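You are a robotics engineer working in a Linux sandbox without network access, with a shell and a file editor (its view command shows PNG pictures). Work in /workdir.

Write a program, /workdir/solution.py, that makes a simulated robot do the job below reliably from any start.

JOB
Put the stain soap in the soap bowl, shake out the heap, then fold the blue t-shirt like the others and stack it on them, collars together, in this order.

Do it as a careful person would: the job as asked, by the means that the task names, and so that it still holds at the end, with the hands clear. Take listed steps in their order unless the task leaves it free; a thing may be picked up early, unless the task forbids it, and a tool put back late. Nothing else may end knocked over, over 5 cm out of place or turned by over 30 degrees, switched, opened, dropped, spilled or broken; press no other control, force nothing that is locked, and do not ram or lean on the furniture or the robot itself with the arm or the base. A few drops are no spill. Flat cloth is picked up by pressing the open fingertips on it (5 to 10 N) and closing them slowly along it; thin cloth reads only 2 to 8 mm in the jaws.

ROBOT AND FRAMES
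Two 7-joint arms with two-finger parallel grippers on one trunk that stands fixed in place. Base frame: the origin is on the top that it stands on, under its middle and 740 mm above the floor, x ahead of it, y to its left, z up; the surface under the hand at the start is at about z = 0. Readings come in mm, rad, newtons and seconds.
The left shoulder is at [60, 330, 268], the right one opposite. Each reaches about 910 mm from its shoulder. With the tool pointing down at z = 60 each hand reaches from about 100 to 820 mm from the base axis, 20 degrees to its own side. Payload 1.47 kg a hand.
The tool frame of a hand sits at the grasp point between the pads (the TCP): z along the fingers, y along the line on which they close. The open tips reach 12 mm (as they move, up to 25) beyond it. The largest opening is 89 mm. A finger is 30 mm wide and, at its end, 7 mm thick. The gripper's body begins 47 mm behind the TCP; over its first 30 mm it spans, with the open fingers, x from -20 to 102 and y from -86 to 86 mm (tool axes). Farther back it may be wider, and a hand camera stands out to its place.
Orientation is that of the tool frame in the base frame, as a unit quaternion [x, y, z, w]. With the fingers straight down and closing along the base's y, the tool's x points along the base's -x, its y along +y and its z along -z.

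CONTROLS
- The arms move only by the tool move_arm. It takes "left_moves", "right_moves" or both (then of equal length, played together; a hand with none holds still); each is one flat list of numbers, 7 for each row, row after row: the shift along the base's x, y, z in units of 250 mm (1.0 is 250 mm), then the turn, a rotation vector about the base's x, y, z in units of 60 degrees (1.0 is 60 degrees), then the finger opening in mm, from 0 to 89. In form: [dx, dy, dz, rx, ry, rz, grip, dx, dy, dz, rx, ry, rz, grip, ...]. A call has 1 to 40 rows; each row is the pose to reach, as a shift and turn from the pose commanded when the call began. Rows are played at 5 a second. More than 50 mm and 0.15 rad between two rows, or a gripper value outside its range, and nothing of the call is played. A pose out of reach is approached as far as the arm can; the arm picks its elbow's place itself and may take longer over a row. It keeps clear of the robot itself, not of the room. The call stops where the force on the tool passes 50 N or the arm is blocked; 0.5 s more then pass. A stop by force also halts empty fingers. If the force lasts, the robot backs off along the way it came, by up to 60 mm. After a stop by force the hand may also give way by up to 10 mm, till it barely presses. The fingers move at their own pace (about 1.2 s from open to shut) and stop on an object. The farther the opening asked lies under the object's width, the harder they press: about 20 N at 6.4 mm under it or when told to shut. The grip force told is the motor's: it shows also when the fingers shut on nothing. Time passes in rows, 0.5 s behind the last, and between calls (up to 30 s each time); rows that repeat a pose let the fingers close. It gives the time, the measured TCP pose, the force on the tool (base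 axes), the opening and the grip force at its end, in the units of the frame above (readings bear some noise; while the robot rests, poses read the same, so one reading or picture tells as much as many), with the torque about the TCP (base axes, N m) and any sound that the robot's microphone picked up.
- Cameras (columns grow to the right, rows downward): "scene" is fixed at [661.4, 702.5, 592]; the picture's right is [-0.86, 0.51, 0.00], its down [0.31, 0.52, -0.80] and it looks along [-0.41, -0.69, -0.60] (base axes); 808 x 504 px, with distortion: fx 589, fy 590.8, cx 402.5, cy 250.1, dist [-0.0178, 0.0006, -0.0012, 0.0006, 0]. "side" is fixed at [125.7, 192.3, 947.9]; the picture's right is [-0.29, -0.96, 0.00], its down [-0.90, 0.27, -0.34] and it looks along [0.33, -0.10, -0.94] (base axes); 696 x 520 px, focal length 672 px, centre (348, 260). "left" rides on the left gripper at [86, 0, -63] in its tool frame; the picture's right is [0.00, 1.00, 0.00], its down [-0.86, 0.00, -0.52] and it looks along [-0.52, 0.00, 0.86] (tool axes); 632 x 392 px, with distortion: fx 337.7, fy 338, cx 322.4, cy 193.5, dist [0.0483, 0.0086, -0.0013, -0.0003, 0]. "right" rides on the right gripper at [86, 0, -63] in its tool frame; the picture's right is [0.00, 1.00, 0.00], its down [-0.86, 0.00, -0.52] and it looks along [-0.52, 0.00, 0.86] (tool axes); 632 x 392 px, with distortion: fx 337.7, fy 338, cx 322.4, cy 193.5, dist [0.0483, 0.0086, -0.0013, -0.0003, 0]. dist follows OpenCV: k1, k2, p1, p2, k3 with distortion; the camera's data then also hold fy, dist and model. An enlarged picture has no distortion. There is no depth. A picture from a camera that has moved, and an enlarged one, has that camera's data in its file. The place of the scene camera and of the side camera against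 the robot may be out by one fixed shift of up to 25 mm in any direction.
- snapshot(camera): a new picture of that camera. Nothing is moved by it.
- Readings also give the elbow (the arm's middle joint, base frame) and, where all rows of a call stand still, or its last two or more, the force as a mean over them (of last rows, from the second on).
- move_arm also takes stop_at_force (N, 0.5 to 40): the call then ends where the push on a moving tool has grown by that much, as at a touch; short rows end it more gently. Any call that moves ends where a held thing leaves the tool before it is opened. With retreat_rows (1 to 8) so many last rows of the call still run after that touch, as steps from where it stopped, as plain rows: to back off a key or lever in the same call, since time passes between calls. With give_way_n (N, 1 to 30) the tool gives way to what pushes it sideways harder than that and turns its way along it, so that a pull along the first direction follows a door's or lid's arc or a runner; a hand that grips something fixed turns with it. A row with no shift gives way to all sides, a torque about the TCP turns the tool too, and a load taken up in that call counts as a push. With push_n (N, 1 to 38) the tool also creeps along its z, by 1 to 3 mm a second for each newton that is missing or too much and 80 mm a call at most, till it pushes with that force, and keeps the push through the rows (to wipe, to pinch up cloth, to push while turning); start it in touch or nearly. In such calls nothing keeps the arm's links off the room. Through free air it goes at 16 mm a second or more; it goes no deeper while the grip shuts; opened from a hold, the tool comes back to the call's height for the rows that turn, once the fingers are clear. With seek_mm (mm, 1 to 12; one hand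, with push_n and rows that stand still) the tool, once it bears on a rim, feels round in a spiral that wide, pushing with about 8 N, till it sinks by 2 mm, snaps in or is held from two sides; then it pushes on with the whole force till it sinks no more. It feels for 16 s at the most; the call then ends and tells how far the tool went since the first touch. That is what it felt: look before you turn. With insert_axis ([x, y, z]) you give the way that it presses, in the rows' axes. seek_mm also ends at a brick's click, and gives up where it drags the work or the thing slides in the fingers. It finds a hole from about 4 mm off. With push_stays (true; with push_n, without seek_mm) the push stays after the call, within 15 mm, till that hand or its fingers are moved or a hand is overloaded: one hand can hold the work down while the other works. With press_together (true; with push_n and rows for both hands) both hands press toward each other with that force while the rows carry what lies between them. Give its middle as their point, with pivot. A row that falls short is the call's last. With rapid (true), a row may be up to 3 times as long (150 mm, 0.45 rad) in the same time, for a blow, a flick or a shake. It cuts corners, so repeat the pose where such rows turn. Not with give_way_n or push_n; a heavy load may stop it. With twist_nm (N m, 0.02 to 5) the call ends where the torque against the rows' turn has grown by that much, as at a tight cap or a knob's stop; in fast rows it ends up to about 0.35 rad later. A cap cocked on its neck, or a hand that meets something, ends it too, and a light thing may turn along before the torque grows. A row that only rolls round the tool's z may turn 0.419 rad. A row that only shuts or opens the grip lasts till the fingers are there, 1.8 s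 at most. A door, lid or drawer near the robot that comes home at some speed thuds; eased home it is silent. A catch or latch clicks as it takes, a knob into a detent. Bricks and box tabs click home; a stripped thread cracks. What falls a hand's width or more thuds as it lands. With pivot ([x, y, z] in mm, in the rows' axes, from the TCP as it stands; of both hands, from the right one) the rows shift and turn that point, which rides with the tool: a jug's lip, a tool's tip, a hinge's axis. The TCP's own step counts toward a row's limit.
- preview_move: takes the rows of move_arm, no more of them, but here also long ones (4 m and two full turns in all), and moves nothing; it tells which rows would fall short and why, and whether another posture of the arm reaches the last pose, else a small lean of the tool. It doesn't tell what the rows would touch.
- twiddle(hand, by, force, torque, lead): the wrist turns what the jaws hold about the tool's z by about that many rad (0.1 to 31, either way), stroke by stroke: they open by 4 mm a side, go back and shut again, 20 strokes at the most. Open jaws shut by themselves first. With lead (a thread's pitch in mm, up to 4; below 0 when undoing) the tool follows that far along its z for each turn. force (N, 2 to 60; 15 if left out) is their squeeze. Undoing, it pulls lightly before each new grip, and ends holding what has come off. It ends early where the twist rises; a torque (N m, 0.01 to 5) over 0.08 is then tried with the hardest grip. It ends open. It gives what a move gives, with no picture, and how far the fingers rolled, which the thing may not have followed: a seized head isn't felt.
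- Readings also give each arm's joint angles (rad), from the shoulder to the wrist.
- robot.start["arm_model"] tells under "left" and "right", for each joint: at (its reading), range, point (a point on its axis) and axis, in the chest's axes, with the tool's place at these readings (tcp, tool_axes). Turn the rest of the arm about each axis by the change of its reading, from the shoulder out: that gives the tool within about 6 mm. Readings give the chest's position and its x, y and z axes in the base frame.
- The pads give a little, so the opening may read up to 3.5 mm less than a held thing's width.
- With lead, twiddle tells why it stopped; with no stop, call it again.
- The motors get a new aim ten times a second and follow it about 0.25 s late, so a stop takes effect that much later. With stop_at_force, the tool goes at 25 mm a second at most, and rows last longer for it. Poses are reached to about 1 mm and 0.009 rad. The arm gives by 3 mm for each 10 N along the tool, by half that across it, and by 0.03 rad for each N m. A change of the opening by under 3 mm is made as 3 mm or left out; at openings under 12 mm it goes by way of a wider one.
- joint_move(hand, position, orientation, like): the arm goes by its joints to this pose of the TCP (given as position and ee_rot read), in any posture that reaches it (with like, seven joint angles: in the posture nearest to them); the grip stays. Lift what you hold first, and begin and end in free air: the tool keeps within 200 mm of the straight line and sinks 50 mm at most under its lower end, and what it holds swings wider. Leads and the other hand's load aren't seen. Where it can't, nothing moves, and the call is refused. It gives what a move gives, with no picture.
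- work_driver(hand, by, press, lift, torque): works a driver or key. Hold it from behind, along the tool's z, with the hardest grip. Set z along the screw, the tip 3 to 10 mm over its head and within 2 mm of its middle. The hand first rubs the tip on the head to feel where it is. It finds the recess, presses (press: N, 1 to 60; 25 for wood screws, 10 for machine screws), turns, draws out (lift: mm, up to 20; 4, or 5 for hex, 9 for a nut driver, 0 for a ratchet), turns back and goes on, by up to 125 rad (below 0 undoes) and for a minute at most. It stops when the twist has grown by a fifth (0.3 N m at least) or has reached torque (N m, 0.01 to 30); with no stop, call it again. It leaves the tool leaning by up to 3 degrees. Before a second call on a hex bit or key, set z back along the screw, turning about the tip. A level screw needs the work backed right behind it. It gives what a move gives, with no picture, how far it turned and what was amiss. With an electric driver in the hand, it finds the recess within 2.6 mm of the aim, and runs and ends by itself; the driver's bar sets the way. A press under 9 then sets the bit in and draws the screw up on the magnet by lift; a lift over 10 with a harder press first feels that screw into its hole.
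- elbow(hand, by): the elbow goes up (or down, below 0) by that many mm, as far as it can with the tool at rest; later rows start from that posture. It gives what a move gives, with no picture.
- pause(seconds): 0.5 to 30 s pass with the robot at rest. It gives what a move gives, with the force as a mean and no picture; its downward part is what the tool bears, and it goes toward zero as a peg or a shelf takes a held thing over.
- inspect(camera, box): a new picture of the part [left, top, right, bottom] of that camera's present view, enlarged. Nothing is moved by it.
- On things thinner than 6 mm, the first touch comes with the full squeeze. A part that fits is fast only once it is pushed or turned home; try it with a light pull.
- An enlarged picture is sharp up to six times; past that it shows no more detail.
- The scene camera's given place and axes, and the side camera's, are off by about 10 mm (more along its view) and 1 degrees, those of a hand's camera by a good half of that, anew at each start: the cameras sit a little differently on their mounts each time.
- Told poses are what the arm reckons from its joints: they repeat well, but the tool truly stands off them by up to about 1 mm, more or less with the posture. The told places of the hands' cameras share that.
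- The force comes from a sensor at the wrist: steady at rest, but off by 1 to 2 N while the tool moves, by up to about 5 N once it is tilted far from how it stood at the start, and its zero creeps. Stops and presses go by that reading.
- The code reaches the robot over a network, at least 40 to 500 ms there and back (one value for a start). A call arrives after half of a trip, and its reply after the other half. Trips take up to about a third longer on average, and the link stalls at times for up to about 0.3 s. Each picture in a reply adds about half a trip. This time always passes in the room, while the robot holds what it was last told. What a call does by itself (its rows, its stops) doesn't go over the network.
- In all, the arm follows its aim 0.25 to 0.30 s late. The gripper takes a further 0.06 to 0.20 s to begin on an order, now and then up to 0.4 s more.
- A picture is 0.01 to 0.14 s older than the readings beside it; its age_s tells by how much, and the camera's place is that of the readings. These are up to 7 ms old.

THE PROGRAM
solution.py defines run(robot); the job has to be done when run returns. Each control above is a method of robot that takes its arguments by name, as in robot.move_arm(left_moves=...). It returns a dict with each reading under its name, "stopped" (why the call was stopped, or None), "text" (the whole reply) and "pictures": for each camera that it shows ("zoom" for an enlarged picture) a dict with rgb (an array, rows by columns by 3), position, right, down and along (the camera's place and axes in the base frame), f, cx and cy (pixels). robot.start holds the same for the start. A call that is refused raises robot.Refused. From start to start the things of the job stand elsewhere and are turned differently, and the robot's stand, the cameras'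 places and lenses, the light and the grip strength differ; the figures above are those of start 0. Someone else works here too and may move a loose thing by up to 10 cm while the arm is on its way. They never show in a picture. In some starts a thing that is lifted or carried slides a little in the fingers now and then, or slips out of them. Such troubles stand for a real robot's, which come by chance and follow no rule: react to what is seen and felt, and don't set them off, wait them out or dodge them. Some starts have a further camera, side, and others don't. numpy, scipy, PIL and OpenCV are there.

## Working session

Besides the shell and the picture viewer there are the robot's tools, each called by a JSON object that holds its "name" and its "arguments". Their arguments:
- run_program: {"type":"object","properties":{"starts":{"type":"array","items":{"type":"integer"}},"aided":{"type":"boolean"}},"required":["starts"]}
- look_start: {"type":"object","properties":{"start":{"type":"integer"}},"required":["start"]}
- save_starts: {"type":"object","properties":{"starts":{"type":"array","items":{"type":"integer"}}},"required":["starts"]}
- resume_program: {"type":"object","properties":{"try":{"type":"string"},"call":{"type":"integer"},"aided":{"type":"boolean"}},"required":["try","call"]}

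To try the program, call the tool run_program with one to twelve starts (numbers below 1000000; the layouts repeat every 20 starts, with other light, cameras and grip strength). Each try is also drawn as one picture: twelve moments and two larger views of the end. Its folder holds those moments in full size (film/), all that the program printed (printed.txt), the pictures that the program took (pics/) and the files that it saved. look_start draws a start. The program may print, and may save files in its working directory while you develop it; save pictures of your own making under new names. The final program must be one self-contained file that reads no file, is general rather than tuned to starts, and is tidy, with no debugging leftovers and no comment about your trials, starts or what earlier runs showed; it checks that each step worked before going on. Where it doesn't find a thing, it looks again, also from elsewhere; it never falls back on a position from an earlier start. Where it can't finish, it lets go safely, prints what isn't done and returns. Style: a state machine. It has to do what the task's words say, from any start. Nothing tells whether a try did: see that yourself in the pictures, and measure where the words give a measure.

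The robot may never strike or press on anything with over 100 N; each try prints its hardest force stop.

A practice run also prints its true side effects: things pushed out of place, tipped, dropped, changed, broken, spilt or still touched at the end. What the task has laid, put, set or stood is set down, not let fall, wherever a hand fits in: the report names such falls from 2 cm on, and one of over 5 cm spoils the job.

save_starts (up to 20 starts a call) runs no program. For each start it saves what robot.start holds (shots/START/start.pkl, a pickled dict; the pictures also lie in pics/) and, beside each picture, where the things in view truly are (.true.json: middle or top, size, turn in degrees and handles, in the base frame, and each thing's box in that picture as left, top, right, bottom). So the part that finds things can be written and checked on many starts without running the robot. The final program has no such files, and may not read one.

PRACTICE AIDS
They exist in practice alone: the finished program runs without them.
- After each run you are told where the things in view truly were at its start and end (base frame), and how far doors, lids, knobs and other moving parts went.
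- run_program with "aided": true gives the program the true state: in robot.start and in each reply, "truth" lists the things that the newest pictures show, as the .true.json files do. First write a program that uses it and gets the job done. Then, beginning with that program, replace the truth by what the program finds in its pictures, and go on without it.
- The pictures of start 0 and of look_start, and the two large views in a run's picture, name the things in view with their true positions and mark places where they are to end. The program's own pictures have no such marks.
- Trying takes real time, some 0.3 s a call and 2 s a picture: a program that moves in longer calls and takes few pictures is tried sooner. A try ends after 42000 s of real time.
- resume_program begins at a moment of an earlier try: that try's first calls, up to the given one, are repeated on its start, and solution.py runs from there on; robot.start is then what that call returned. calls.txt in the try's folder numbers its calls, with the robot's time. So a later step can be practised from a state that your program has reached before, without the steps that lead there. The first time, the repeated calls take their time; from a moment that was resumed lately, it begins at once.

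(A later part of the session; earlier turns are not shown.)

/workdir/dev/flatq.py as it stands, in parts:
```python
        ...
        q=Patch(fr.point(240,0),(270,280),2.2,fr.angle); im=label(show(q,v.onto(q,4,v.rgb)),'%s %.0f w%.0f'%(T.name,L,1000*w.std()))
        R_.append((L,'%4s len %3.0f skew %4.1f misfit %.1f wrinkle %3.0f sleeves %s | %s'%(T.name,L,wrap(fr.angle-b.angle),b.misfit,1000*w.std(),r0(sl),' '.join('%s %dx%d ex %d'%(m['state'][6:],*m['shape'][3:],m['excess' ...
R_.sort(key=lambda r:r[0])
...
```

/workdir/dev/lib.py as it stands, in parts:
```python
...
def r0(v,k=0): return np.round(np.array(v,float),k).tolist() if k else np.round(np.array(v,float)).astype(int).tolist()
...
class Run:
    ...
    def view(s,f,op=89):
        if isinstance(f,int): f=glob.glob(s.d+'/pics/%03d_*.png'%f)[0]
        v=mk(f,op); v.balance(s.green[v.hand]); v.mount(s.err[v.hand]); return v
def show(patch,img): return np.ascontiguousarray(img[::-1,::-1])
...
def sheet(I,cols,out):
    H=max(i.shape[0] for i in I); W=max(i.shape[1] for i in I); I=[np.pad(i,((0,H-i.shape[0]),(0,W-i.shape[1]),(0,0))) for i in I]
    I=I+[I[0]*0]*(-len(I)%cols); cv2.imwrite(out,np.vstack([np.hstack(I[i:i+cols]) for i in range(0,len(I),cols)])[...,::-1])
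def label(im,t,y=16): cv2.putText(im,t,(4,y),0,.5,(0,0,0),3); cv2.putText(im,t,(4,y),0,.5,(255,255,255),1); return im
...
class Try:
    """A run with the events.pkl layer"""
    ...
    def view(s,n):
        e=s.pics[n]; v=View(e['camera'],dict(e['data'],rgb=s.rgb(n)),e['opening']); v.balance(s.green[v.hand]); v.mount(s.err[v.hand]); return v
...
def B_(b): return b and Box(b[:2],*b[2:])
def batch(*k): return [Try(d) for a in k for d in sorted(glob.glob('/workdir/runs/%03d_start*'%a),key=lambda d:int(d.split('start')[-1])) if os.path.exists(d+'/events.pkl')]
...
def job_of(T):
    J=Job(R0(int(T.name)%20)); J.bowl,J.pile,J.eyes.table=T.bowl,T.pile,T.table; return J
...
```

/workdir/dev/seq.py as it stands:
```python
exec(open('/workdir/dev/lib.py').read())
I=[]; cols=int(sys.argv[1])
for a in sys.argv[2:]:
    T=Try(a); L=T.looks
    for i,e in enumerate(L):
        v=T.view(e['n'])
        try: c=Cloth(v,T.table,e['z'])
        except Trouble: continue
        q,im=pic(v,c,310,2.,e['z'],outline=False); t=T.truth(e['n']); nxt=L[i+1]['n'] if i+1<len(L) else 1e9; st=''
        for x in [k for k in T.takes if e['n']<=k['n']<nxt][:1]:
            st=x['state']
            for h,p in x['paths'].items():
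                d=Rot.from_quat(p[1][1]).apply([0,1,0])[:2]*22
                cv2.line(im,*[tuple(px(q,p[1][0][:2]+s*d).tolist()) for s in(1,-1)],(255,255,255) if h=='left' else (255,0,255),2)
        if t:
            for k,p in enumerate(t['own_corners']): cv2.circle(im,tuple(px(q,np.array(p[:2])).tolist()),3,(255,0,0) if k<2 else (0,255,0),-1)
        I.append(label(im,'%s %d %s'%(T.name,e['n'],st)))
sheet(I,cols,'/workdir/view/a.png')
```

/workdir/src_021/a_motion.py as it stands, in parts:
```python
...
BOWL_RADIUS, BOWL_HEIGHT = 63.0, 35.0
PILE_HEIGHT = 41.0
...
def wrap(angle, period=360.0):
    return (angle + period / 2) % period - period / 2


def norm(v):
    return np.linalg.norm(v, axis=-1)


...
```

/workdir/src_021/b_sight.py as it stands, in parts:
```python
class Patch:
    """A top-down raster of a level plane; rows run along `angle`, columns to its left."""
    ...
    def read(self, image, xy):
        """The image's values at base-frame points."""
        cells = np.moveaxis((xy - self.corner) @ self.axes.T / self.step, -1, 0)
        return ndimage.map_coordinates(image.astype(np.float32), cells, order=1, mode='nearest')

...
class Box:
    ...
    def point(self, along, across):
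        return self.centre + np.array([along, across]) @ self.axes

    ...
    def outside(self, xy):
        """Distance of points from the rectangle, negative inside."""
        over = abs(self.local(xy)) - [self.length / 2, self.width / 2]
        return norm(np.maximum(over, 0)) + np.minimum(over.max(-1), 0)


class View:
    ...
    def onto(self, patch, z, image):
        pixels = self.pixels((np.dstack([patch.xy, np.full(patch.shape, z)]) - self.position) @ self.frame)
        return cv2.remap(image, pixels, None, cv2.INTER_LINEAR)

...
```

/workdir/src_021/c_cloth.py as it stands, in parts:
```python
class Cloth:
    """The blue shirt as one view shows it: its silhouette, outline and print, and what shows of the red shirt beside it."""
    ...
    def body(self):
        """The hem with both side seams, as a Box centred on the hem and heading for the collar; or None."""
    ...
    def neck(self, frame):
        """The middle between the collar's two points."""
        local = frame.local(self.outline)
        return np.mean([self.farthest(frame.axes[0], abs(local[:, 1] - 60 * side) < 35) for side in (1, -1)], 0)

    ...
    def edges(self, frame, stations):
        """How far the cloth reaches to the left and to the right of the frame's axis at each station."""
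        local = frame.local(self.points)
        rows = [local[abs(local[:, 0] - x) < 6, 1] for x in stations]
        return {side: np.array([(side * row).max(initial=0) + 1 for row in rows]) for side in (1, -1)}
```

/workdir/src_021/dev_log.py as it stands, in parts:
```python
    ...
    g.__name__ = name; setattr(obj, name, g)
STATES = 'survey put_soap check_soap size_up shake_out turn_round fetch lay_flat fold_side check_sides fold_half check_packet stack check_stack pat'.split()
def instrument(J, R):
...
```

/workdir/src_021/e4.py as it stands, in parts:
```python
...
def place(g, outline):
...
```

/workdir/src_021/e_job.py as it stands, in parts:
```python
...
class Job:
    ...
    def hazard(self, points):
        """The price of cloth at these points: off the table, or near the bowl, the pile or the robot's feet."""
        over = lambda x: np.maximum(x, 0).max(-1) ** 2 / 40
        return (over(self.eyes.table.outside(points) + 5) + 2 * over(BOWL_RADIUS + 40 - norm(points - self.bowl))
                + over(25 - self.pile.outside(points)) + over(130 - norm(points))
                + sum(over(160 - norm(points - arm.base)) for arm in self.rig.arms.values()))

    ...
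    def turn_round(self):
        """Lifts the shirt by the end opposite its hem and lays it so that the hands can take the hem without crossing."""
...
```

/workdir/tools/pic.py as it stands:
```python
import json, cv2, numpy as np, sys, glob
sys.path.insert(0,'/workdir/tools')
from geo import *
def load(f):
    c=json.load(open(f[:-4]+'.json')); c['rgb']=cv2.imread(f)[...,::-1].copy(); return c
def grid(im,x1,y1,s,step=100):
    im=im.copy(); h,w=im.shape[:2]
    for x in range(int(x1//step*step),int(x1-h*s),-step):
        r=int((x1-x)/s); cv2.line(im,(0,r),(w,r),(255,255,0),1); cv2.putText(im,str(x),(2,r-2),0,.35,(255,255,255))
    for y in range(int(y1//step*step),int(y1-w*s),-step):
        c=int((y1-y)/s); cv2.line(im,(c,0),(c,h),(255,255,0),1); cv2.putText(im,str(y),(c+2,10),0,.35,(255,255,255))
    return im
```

View /workdir/view/a.png

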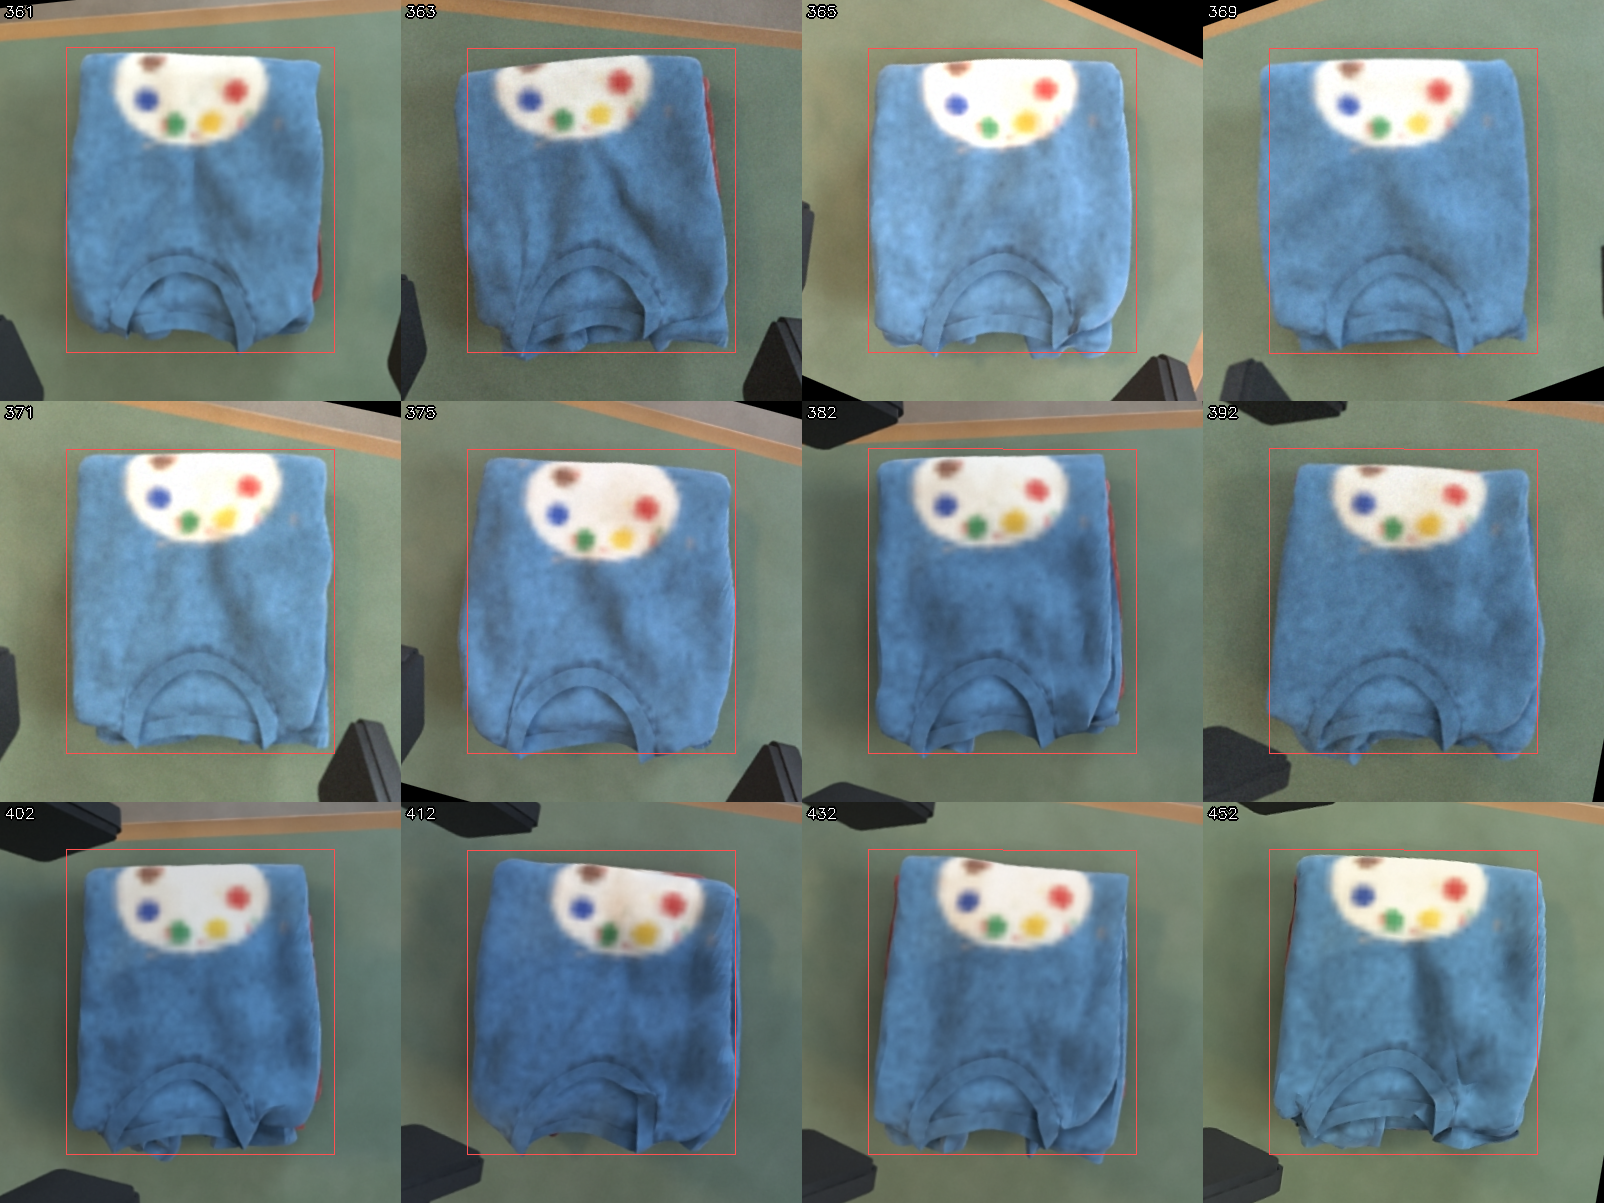

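```bash
cd /workdir && cat dev/necks.py; python dev/necks.py 20 21 | sort -t' ' -k1,1n | cut -c1-220; sed -n '/STATE put_soap/,/STATE size_up/p' runs/021_start392/log.txt | cut -c1-170 | grep -v joint_move; python dev/seq.py 7 361 369
```

```text
exec(open('/workdir/dev/lib.py').read())
D=[]
for T in batch(*map(int,sys.argv[1:])):
    M=[e for e in T.E if e['kind']=='measure']
    for i in range(len(M)-2):
        if [m['state'] for m in M[i:i+3]]!=['check_sides','check_packet','check_stack']: continue
        N=[[l for l in T.looks if l['n']<=m['n']][-1] for m in M[i:i+3]]; t=[T.truth(l['n']) for l in N]
        if not all(t): continue
        S,P,K=[B_(m['shape']) for m in M[i:i+3]]; pile=B_(M[i+2]['pile']); nk=[np.array(x['neck'][:2]) for x in t]
        c=Cloth(T.view(N[0]['n']),T.table,6); own=[np.array(x['own_corners'])[:2,:2].mean(0) for x in t]
        h=[k for k in T.takes if k['state']=='fold_half' and k['n']>=N[0]['n']][0]; pin=np.mean([S.local(p[1][0][:2])[1] for p in h['paths'].values()])
        red=[T.truth(k,'red') for k in T.pics if T.truth(k,'red')][-1]; RP=Box(red['centre'][:2],pile.angle,0,0)
        cs=[np.array(x['corners'])[:,:2].mean(0) for x in t]
        d=[S.local(nk[0])[1],S.local(c.neck(S))[1],pin,S.local(nk[1])[1],P.local(nk[1])[1],K.local(nk[2])[1],RP.local(nk[2])[1],S.local(cs[0])[1],P.local(cs[1])[1],K.local(cs[2])[1],*RP.local(pile.centre),*RP.local(K.centre)]; D.append(d)
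        print('%4s'%T.name,'strip true %4d seen %4d pinch mid %4d | after half: in strip %4d in packet %4d | stack: own %4d red %4d | corner mids %4d %4d %4d | pile seen %3d %3d | stack at %3d %3d'%tuple(d))
print(np.round(np.mean(D,0),1),np.round(np.std(D,0),1))
 342 strip true    8 seen    8 pinch mid   10 | after half: in strip   14 in packet   16 | stack: own   24 red   23 | corner mids    5    0    0 | pile seen   0   1 | stack at  -2   2
 343 strip true   12 seen    8 pinch mid    6 | after half: in strip   13 in packet    9 | stack: own   11 red   16 | corner mids    4   -7   -3 | pile seen  -1   1 | stack at   4  13
 345 strip true   -1 seen   -1 pinch mid   -2 | after half: in strip   -8 in packet   -9 | stack: own    0 red    0 | corner mids   -2   -1    2 | pile seen   0   1 | stack at   0   0
 347 strip true  -11 seen  -13 pinch mid   -3 | after half: in strip  -19 in packet  -15 | stack: own   -2 red   -6 | corner mids   -2   -1    4 | pile seen   0   2 | stack at  -3   0
 348 strip true   -2 seen   -2 pinch mid    1 | after half: in strip   -3 in packet   -6 | stack: own    1 red   -1 | corner mids    1    2    5 | pile seen   0   2 | stack at  -2   6
 350 strip true   13 seen   11 pinch mid    8 | after half: in strip   14 in packet   11 | stack: own    9 red   18 | corner mids    9   -3   -2 | pile seen   0   1 | stack at   0   3
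 352 strip true  -12 seen  -13 pinch mid    2 | after half: in strip  -13 in packet  -12 | stack: own    7 red    3 | corner mids   -3   -9   -6 | pile seen   0   1 | stack at  -1  -2
 356 strip true    6 seen    5 pinch mid   -5 | after half: in strip    9 in packet   10 | stack: own   -1 red    5 | corner mids   -7   -2   -5 | pile seen  -1   1 | stack at   0   7
 361 strip true   10 seen   12 pinch mid   -2 | after half: in strip   16 in packet   18 | stack: own   11 red   23 | corner mids   -3    2   -4 | pile seen   0   1 | stack at   2   7
 362 strip true   -7 seen   -7 pinch mid    6 | after half: in strip   -6 in packet   -5 | stack: own    2 red   -4 | corner mids    0   -7   -2 | pile seen   0   0 | stack at   1   6
 363 strip true   14 seen   12 pinch mid    8 | after half: in strip   17 in packet   13 | stack: own   16 red   16 | corner mids    8   -6   -4 | pile seen   0   1 | stack at  -4   9
 365 strip true    5 seen    2 pinch mid    9 | after half: in strip   -2 in packet   -1 | stack: own    2 red    4 | corner mids    8    0    2 | pile seen   0   1 | stack at  -3   1
 369 strip true    2 seen    1 pinch mid    0 | after half: in strip    8 in packet    0 | stack: own    0 red    3 | corner mids    4   -3   -2 | pile seen   0   0 | stack at  -2   6
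 371 strip true    0 seen   -1 pinch mid   -2 | after half: in strip    2 in packet    1 | stack: own    2 red    2 | corner mids   -2   -4   -3 | pile seen   0   2 | stack at   0   0
 372 strip true   12 seen   10 pinch mid    8 | after half: in strip   17 in packet   17 | stack: own   79 red   78 | corner mids    0   -6   -4 | pile seen   0   0 | stack at -64 -12
 375 strip true   10 seen    9 pinch mid    6 | after half: in strip    6 in packet    4 | stack: own    5 red   14 | corner mids    5   -4    1 | pile seen   0   1 | stack at  -4   3
 382 strip true    7 seen    8 pinch mid    7 | after half: in strip    7 in packet    8 | stack: own   15 red   14 | corner mids    6   -2   -1 | pile seen   0   1 | stack at   2   6
 392 strip true    5 seen    5 pinch mid    6 | after half: in strip    8 in packet   11 | stack: own   21 red   19 | corner mids    1   -4    0 | pile seen  -1   1 | stack at  -6  -4
 402 strip true    9 seen    8 pinch mid    1 | after half: in strip    9 in packet   14 | stack: own   21 red   18 | corner mids   -4   -5    1 | pile seen   0   1 | stack at  -4   0
 412 strip true   -8 seen    5 pinch mid   11 | after half: in strip   -1 in packet    0 | stack: own   15 red   16 | corner mids    0   -3    4 | pile seen   0   2 | stack at  -2  -5
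 432 strip true    3 seen    3 pinch mid    3 | after half: in strip    4 in packet   10 | stack: own   13 red   17 | corner mids    2    0    1 | pile seen   0   1 | stack at  -4  -2
 452 strip true   13 seen   14 pinch mid    0 | after half: in strip   18 in packet   21 | stack: own   22 red   16 | corner mids    1   -1    4 | pile seen   0   1 | stack at   0 -10
[ 4.2  4.1  3.8  5.1  5.5 12.6 13.7  1.4 -3.2 -0.8 -0.4  1.6 -4.4  1.8] [ 8.2  7.7  5.1 10.3 10.4 16.7 16.6  4.6  3.2  3.5  0.5  0.5 13.5  6.3]
STATE put_soap n 22 t 32.0 real 134 11:34:44
  23 move_arm t 36.3 real 15 1  R [326, -389, 404] 72.0 [0.1, -0.1, -0.4]   | q [-0.2, -0.8, -0.0, 2.2, 0.0, 1.5, -0.0]
  25 snapshot t 0.0 real 2 right  {'own_corners': [[419, 280, 2], [433, 203, 1], [310, 190, 1], [486, 255, 3]], 'neck': [351, 111, 2], 'lies_open': 0.17, 'top_z': 127.0}
  26 move_arm t 41.7 real 6 4  R [584, 149, 74] 72.0 [0.0, 0.0, -0.4]   | q [0.6, 0.8, 0.1, 1.3, 0.3, 0.7, -1.0]
  27 snapshot t 0.0 real 2 right  {'own_corners': [[419, 280, 2], [433, 203, 1], [310, 190, 1], [486, 255, 3]], 'neck': [351, 111, 2], 'lies_open': 0.17, 'top_z': 127.0}
  28 move_arm t 44.7 real 9 1 {'stop_at_force': 8} R [585, 164, 31] 72.0 [0.2, 0.3, -0.5]   | q [0.6, 1.0, 0.1, 1.3, 0.3, 0.7, -1.0]
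  29 move_arm t 47.6 real 13 1  R [586, 165, 31] 45.3 [0.2, 0.0, -0.3]   | q [0.6, 1.0, 0.1, 1.3, 0.3, 0.7, -1.0]
  30 move_arm t 49.6 real 10 11  R [523, 83, 208] 12.3 [0.2, 0.1, -0.5] stopped in row 7 (right hand): the held thing left the tool; the commanded pose is now the measure
let_go
  31 move_arm t 51.1 real 5 3  R [522, 91, 134] 8.7 [0.3, -0.1, -0.4]   | q [0.7, 0.6, 0.0, 1.5, -0.0, 1.1, -1.0]
  32 move_arm t 55.9 real 17 3 {'stop_at_force': 4} R [522, 91, 29] 8.7 [-0.1, 0.2, -0.2]   | q [0.7, 0.8, 0.0, 1.5, -0.0, 0.8, -1.0]
  33 move_arm t 57.2 real 5 1  R [521, 91, 30] 24.9 [0.2, 0.1, -0.5]   | q [0.7, 0.8, 0.0, 1.5, -0.0, 0.8, -1.0]
  34 move_arm t 58.7 real 5 3  R [521, 91, 150] 25.2 [0.6, -0.2, -0.3]   | q [0.7, 0.6, 0.1, 1.4, -0.0, 1.1, -1.0]
STATE check_soap n 35 t 61.4 real 247 11:36:36
  36 move_arm t 63.1 real 7 1  R [326, -389, 404] 88.8 [0.0, 0.1, -0.4]   | q [-0.2, -0.8, -0.0, 2.2, 0.0, 1.5, -0.0]
  38 snapshot t 0.0 real 2 right  {'own_corners': [[419, 280, 2], [433, 203, 1], [310, 190, 1], [486, 255, 3]], 'neck': [351, 111, 2], 'lies_open': 0.17, 'top_z': 127.0}
  41 snapshot t 0.0 real 3 left  {'own_corners': [[419, 280, 2], [433, 203, 1], [310, 190, 1], [486, 255, 3]], 'neck': [351, 111, 2], 'lies_open': 0.17, 'top_z': 127.0}
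STATE put_soap n 41 t 72.3 real 293 11:37:22
  42 move_arm t 74.2 real 6 1  R [326, -389, 404] 72.0 [0.4, 0.2, -0.5]   | q [-0.2, -0.8, -0.0, 2.2, 0.0, 1.5, -0.0]
  45 snapshot t 0.0 real 3 right  {'own_corners': [[419, 280, 2], [433, 203, 1], [310, 190, 1], [486, 255, 3]], 'neck': [351, 111, 2], 'lies_open': 0.17, 'top_z': 127.0}
  46 move_arm t 81.0 real 7 4  R [600, 135, 68] 72.0 [0.3, -0.1, -0.7]   | q [0.5, 0.9, 0.1, 1.2, 0.7, 0.9, -1.7]
  47 snapshot t 0.0 real 2 right  {'own_corners': [[419, 280, 2], [433, 203, 1], [310, 190, 1], [486, 255, 3]], 'neck': [351, 111, 2], 'lies_open': 0.17, 'top_z': 127.0}
  48 move_arm t 83.9 real 9 1 {'stop_at_force': 8} R [593, 160, 31] 72.0 [0.7, -0.3, -0.1]   | q [0.5, 1.0, 0.1, 1.2, 0.7, 0.9, -1.7]
  49 move_arm t 85.4 real 7 1  R [594, 160, 31] 44.7 [0.6, -0.3, 0.1]   | q [0.5, 1.0, 0.1, 1.2, 0.7, 0.9, -1.7]
  50 move_arm t 87.3 real 9 11  R [576, 134, 205] 10.5 [0.5, -0.1, -0.7] stopped in row 5 (right hand): the held thing left the tool; the commanded pose is now the measur
let_go
STATE check_soap n 51 t 90.2 real 363 11:38:33
  52 move_arm t 92.3 real 7 1  R [326, -390, 404] 88.5 [0.1, 0.0, -0.6]   | q [-0.2, -0.8, -0.0, 2.2, 0.0, 1.5, -0.0]
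  54 snapshot t 0.0 real 2 right  {'own_corners': [[419, 280, 2], [433, 203, 1], [310, 190, 1], [486, 255, 3]], 'neck': [351, 111, 2], 'lies_open': 0.17, 'top_z': 127.0}
  57 snapshot t 0.0 real 2 left  {'own_corners': [[419, 280, 2], [433, 203, 1], [310, 190, 1], [486, 255, 3]], 'neck': [351, 111, 2], 'lies_open': 0.17, 'top_z': 127.0}
STATE put_soap n 57 t 101.7 real 408 11:39:18
  58 move_arm t 103.4 real 5 1  L [549, 173, 422] 72.0 [-0.2, -0.2, -0.1]   | q [0.4, -0.3, 0.0, 1.9, -0.2, 1.0, 0.5]
  60 snapshot t 0.0 real 3 left  {'own_corners': [[419, 280, 2], [433, 203, 1], [310, 190, 1], [486, 255, 3]], 'neck': [351, 111, 2], 'lies_open': 0.17, 'top_z': 127.0}
  61 move_arm t 108.0 real 6 4  L [584, 188, 75] 72.0 [-0.1, -0.5, 0.2]   | q [0.2, 0.4, 0.1, 2.1, 0.3, 0.5, 2.0]
  62 snapshot t 0.0 real 2 left  {'own_corners': [[419, 280, 2], [433, 203, 1], [310, 190, 1], [486, 255, 3]], 'neck': [351, 111, 2], 'lies_open': 0.17, 'top_z': 127.0}
  63 move_arm t 109.6 real 5 3  L [588, 185, 208] 72.0 [-0.4, -0.6, -0.2]   | q [0.2, 0.2, 0.0, 2.0, 0.3, 0.9, 2.2]
STATE check_soap n 63 t 109.6 real 440 11:39:49
  66 snapshot t 0.0 real 2 right  {'own_corners': [[419, 280, 2], [433, 203, 1], [310, 190, 1], [486, 255, 3]], 'neck': [351, 111, 2], 'lies_open': 0.17, 'top_z': 127.0}
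  67 move_arm t 118.1 real 5 1  L [326, 389, 404] 88.8 [-0.1, -0.2, -0.1]   | q [-0.2, -0.8, -0.0, 2.2, 0.0, 1.5, -0.0]
  70 snapshot t 0.0 real 2 left  {'own_corners': [[419, 280, 2], [433, 203, 1], [310, 190, 1], [486, 255, 3]], 'neck': [351, 111, 2], 'lies_open': 0.17, 'top_z': 127.0}
STATE put_soap n 70 t 123.4 real 494 11:40:44
  71 move_arm t 125.2 real 5 1  R [326, -389, 403] 71.7 [0.0, 0.0, -0.5]   | q [-0.2, -0.8, -0.0, 2.2, 0.0, 1.5, -0.0]
  74 snapshot t 0.0 real 3 right  {'own_corners': [[419, 280, 2], [433, 203, 1], [310, 190, 1], [486, 255, 3]], 'neck': [351, 111, 2], 'lies_open': 0.17, 'top_z': 127.0}
  75 move_arm t 131.7 real 6 4  R [594, 92, 75] 71.7 [0.4, 0.1, -0.8]   | q [0.6, 0.9, 0.0, 1.2, 0.3, 1.1, 1.5]
  76 snapshot t 0.0 real 2 right  {'own_corners': [[419, 280, 2], [433, 203, 1], [310, 190, 1], [486, 255, 3]], 'neck': [351, 111, 2], 'lies_open': 0.17, 'top_z': 127.0}
  77 move_arm t 134.6 real 9 1 {'stop_at_force': 8} R [588, 102, 30] 71.7 [0.3, -0.2, -0.5]   | q [0.6, 1.0, 0.0, 1.2, 0.3, 1.0, 1.5]
  78 move_arm t 136.3 real 7 1  R [588, 102, 31] 44.7 [0.2, -0.1, -0.1]   | q [0.6, 1.0, 0.0, 1.2, 0.3, 1.0, 1.5]
  79 move_arm t 138.9 real 14 9  R [362, -28, 133] 44.7 [0.6, -0.3, -1.5]   | q [0.5, 0.1, 0.2, 2.2, 0.2, 1.0, 0.8]
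  80 move_arm t 141.0 real 12 6  R [166, -130, 186] 44.7 [0.4, 0.3, -1.9]   | q [0.7, -0.6, 0.2, 2.7, 0.2, 1.3, 0.3]
  81 snapshot t 0.0 real 2 right  {'own_corners': [[419, 280, 2], [433, 203, 1], [310, 190, 1], [486, 255, 3]], 'neck': [351, 111, 2], 'lies_open': 0.17, 'top_z': 127.0}
  82 move_arm t 142.6 real 8 3  R [140, -144, 75] 44.7 [0.4, 0.5, -1.5]   | q [0.8, -0.5, 0.3, 3.0, 0.3, 0.9, 0.3]
  83 move_arm t 145.1 real 15 1 {'stop_at_force': 4} R [131, -149, 40] 44.7 [-0.1, -0.1, -0.3] stopped in row 1 (right hand): the force on the tool changed by as much as 
  84 move_arm t 146.4 real 6 1  R [132, -149, 40] 57.3 [0.3, 0.1, -0.8]   | q [0.8, -0.4, 0.3, 3.0, 0.4, 0.8, 0.3]
  85 move_arm t 147.8 real 7 3  R [160, -132, 161] 57.3 [0.0, 0.5, -1.0]   | q [0.7, -0.6, 0.2, 2.8, 0.2, 1.3, 0.3]
let_go
STATE check_soap n 86 t 150.1 real 616 11:42:46
  87 move_arm t 151.6 real 5 1  R [326, -389, 403] 88.8 [0.3, 0.0, -0.9]   | q [-0.2, -0.8, -0.0, 2.2, 0.0, 1.5, -0.0]
  89 snapshot t 0.0 real 3 right  {'own_corners': [[419, 280, 2], [433, 203, 1], [310, 190, 1], [486, 255, 3]], 'neck': [351, 111, 2], 'lies_open': 0.17, 'top_z': 127.0}
spot [420.0, -210.0, 90.0, 0.0, 345.0] [280.0, -70.0, 10.0, 0.0, 345.0]
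STATE size_up n 89 t 155.2 real 656 11:43:26
```

View /workdir/view/a.png

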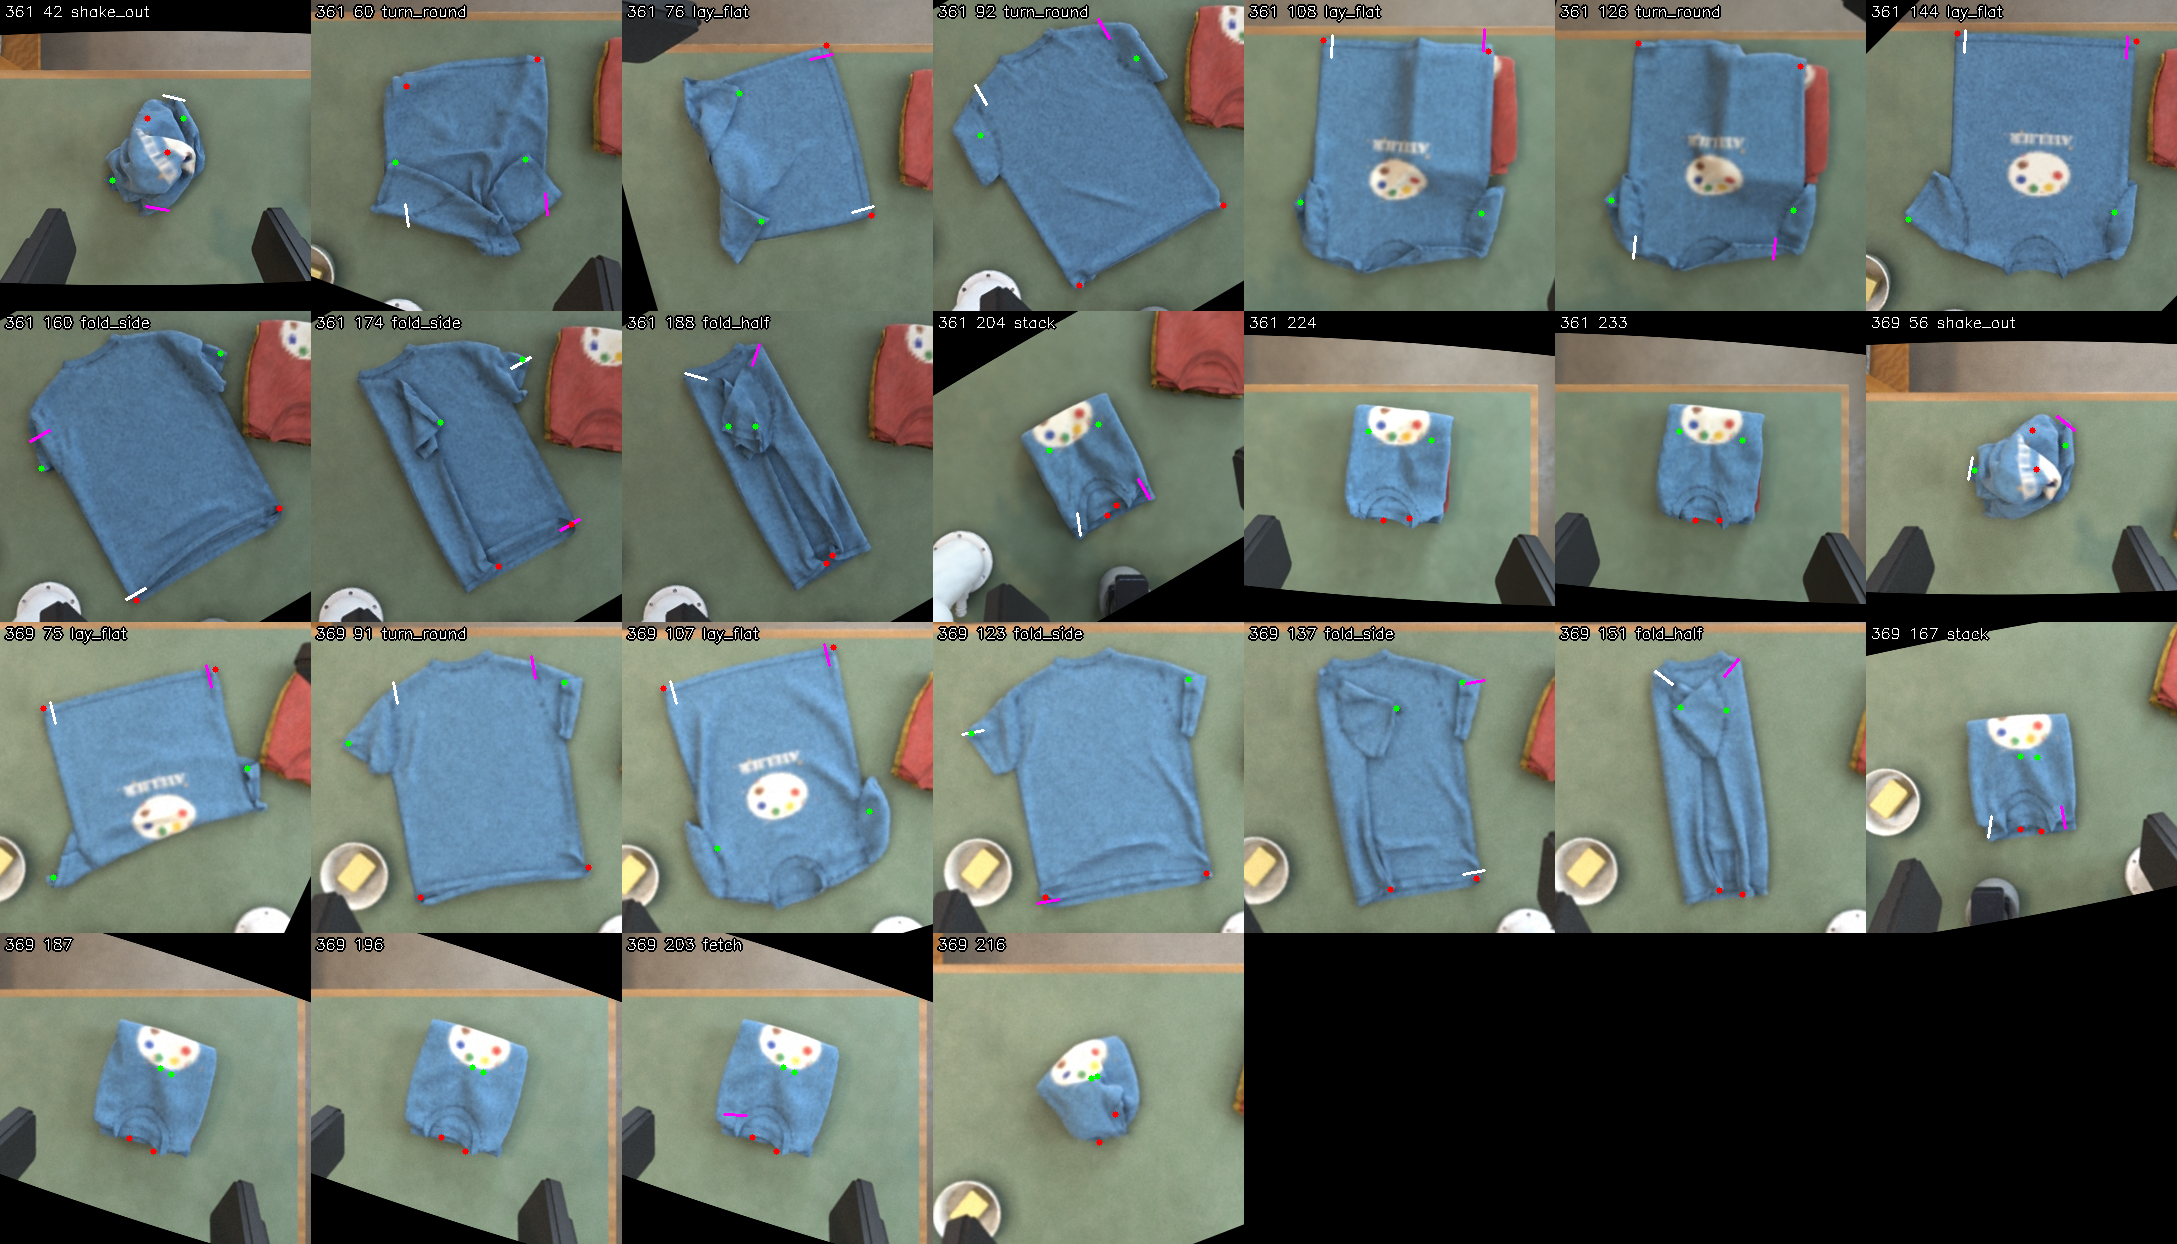

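```bash
cd /workdir && cat > dev/t_lays.py <<'E'
exec(open('/workdir/dev/lib.py').read())
I=[]
for T in batch(*map(int,sys.argv[1:])):
    sp=B_([e for e in T.E if e['kind']=='spot'][-1]['box'])
    for i,l in enumerate(T.looks):
        if l['state']!='size_up' or i==0: continue
        prev=[t for t in T.takes if t['n']<l['n']][-1]['state']; nxt=([t for t in T.takes if t['n']>=l['n']]+[dict(state='')])[0]['state']
        if nxt in('fold_side','') : continue
        v=T.view(l['n']); c=Cloth(v,T.table,4); b=c.body()
        if not b or b.face_up or abs(wrap(b.angle-sp.angle))>=35: continue
        e=c.edges(b,(60,140,220)); L=norm(c.neck(b)-b.centre); print(T.name,l['n'],prev,'->',nxt,'len %.0f'%L,'widths',r0(e[1]+e[-1]),'misfit %.1f'%b.misfit)
        q=Patch(b.point(240,0),(270,280),1.6,b.angle); I.append(label(show(q,v.onto(q,4,v.rgb)),'%s %.0f'%(T.name,L)))
sheet(I,6,'/workdir/view/a.png')
E
python dev/t_lays.py 18 19 20 21; grep -E "STATE|take cost|spot" runs/021_start361/log.txt | sed -n '4,26p' | cut -c1-200; cat > dev/t_turn.py <<'E'
exec(open('/workdir/dev/lib.py').read())
def setup(T):
    J=job_of(T); sp=[e for e in T.E if e['kind']=='spot'][-1]; J.spot,J.rough_spot=B_(sp['box']),B_(sp['rough'])
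    J.rig.obstacles=[(lambda xy: norm(xy - J.bowl) - BOWL_RADIUS, BOWL_HEIGHT), (lambda xy: J.pile.outside(xy), PILE_HEIGHT)]; return J
if __name__=='__main__':
  for a in sys.argv[1:]:
    s,n=a.split(':'); T=Try(s); J=setup(T); J.cloth=Cloth(T.view(int(n)),T.table,4); bp=J.best_place
    def best(half,angles,reh):
        def r(p,b):
            c=reh(p,b); h=np.array(half,float); o=np.r_[h,h*[1,-1]]; o=np.concatenate([np.linspace(a,b,9) for a,b in itertools.combinations(o,2)])@p.axes+p.centre
            if os.environ.get('X'): print('   ',r0([*p.centre,p.angle]),'haz %.0f'%J.hazard(o),'pile %.0f'%J.pile.outside(o).min(),'cost %.0f'%c)
            return c
        return bp(half,angles,r)
    J.best_place=best; J.lay=lambda plan,place: print(a,'lay',r0([*place.centre,place.angle]),'%.0f'%plan.cost); t=time.time(); r=J.turn_round(); print('  ->',r and r.__name__,'%.0fs'%(time.time()-t))
E
X=1 python dev/t_turn.py 361:92 361:126
```

```text
302 80 turn_round -> lay_flat len 320 widths [356, 355, 386] misfit 1.0
312 80 turn_round -> lay_flat len 307 widths [338, 337, 434] misfit 1.4
322 80 turn_round -> lay_flat len 323 widths [359, 357, 394] misfit 0.8
332 80 turn_round -> lay_flat len 321 widths [357, 354, 400] misfit 0.7
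341 77 lay_flat -> turn_round len 471 widths [357, 355, 355] misfit 0.6
342 80 turn_round -> lay_flat len 314 widths [360, 357, 384] misfit 0.9
352 78 turn_round -> lay_flat len 313 widths [348, 344, 392] misfit 1.3
355 80 lay_flat -> turn_round len 472 widths [341, 348, 353] misfit 1.5
362 80 turn_round -> lay_flat len 316 widths [358, 357, 393] misfit 0.7
372 80 turn_round -> lay_flat len 324 widths [352, 355, 392] misfit 1.1
361 92 lay_flat -> turn_round len 477 widths [354, 355, 358] misfit 1.6
369 91 lay_flat -> turn_round len 474 widths [351, 351, 356] misfit 1.6
382 80 turn_round -> lay_flat len 324 widths [361, 358, 393] misfit 0.8
392 129 turn_round -> lay_flat len 316 widths [359, 357, 396] misfit 0.7
402 80 turn_round -> lay_flat len 314 widths [360, 356, 380] misfit 0.9
412 80 turn_round -> lay_flat len 319 widths [335, 342, 398] misfit 1.5
432 80 turn_round -> lay_flat len 314 widths [357, 355, 392] misfit 0.7
452 78 turn_round -> lay_flat len 315 widths [356, 354, 394] misfit 0.8
spot [190.0, 20.0, 30.0, 0.0, 345.0] [270.0, 260.0, -20.0, 0.0, 345.0]
STATE size_up n 40 t 73.5 real 367 11:38:37
STATE shake_out n 42 t 94.5 real 437 11:39:48
take cost 31.8 {'left': ([642, 243, 0], -15, 0, '->', [356, 468, 14], [], ''), 'right': ([421, 277, 7], -10, 35, '->', [202, 45, 14], [], '')}
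STATE size_up n 55 t 136.5 real 2082 12:07:13
STATE lay_flat n 60 t 146.6 real 2118 12:07:48
STATE turn_round n 60 t 146.6 real 2118 12:07:48
take cost 8.0 {'left': ([292, 312, 4], -84, 20, '->', [567, 339, 14], [], ''), 'right': ([314, 32, 0], 96, 0, '->', [297, 267, 14], [], '')}
STATE size_up n 71 t 192.6 real 3227 12:26:17
STATE lay_flat n 76 t 204.9 real 3272 12:27:02
take cost 23.3 {'left': ([367, 12, 7], 14, 35, '->', [120, 161, 15], [], ''), 'right': ([672, 95, 4], 14, 20, '->', [277, -111, 12], [], '')}
STATE size_up n 87 t 236.8 real 4037 12:39:48
STATE turn_round n 92 t 247.7 real 4079 12:40:29
take cost 14.5 {'left': ([474, 348, 0], 120, 0, '->', [250, 100, 14], [], ''), 'right': ([607, 101, 4], 120, 20, '->', [250, -180, 17], [], '')}
STATE size_up n 103 t 297.8 real 5087 12:57:18
STATE lay_flat n 108 t 308.7 real 5129 12:58:00
take cost 23.1 {'left': ([659, 90, 0], -92, 0, '->', [123, 157, 15], [], ''), 'right': ([671, -214, 0], -92, 0, '->', [275, -107, 12], [], '')}
STATE size_up n 119 t 340.7 real 5748 13:08:18
STATE turn_round n 126 t 353.3 real 5797 13:09:07
take cost 41.4 {'left': ([264, 111, 3], -95, 15, '->', [260, 320, 17], [], ''), 'right': ([262, -170, 0], -95, 0, '->', [260, 40, 14], [], '')}
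STATE size_up n 137 t 393.6 real 6577 13:22:08
STATE lay_flat n 144 t 406.9 real 6628 13:22:59
take cost 15.4 {'left': ([659, 309, 0], -93, 0, '->', [120, 161, 15], [], ''), 'right': ([648, -15, 0], -93, 0, '->', [277, -111, 12], [], '')}
    [460, 10, 90] haz 0 pile 27 cost inf
    [380, 60, 75] haz 0 pile 27 cost inf
    [460, 80, 90] haz 8 pile 96 cost inf
    [390, 110, 75] haz 1 pile 77 cost inf
    [470, 130, 90] haz 6 pile 146 cost inf
    [400, 160, 75] haz 10 pile 127 cost inf
    [240, 170, 0] haz 23 pile 17 cost 211
    [480, 20, 105] haz 33 pile 24 cost inf
    [460, 110, -90] haz 301 pile -85 cost 7157
    [410, 110, -90] haz 186 pile -61 cost 819
    [410, 90, -75] haz 392 pile -98 cost inf
    [340, 70, -75] haz 192 pile -62 cost inf
    [270, 210, 0] haz 62 pile 51 cost 48
    [240, -40, 0] haz 167 pile -55 cost 38
    [320, 90, 60] haz 68 pile 3 cost inf
    [230, 210, -15] haz 75 pile -13 cost 37
    [210, 20, 30] haz 141 pile -36 cost inf
    [230, 0, 45] haz 126 pile -38 cost inf
    [480, 150, -105] haz 235 pile -68 cost inf
    [300, 10, -60] haz 269 pile -73 cost inf
361:92 lay [240, -40, 0] 14
  -> None 12s
    [460, 10, 90] haz 0 pile 27 cost inf
    [380, 60, 75] haz 0 pile 27 cost inf
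    [470, 60, 90] haz 2 pile 76 cost inf
    [390, 110, 75] haz 1 pile 77 cost inf
    [470, 110, 90] haz 3 pile 126 cost inf
    [250, 180, 0] haz 10 pile 27 cost 59
    [400, 160, 75] haz 8 pile 127 cost inf
    [480, 20, 105] haz 29 pile 24 cost inf
    [420, 110, -90] haz 166 pile -57 cost inf
    [470, 110, -90] haz 327 pile -89 cost inf
    [240, 230, -15] haz 52 pile 5 cost 26
    [220, 140, 0] haz 73 pile -8 cost inf
    [410, 90, -75] haz 365 pile -94 cost inf
361:126 lay [250, 180, 0] 41
  -> None 8s
```

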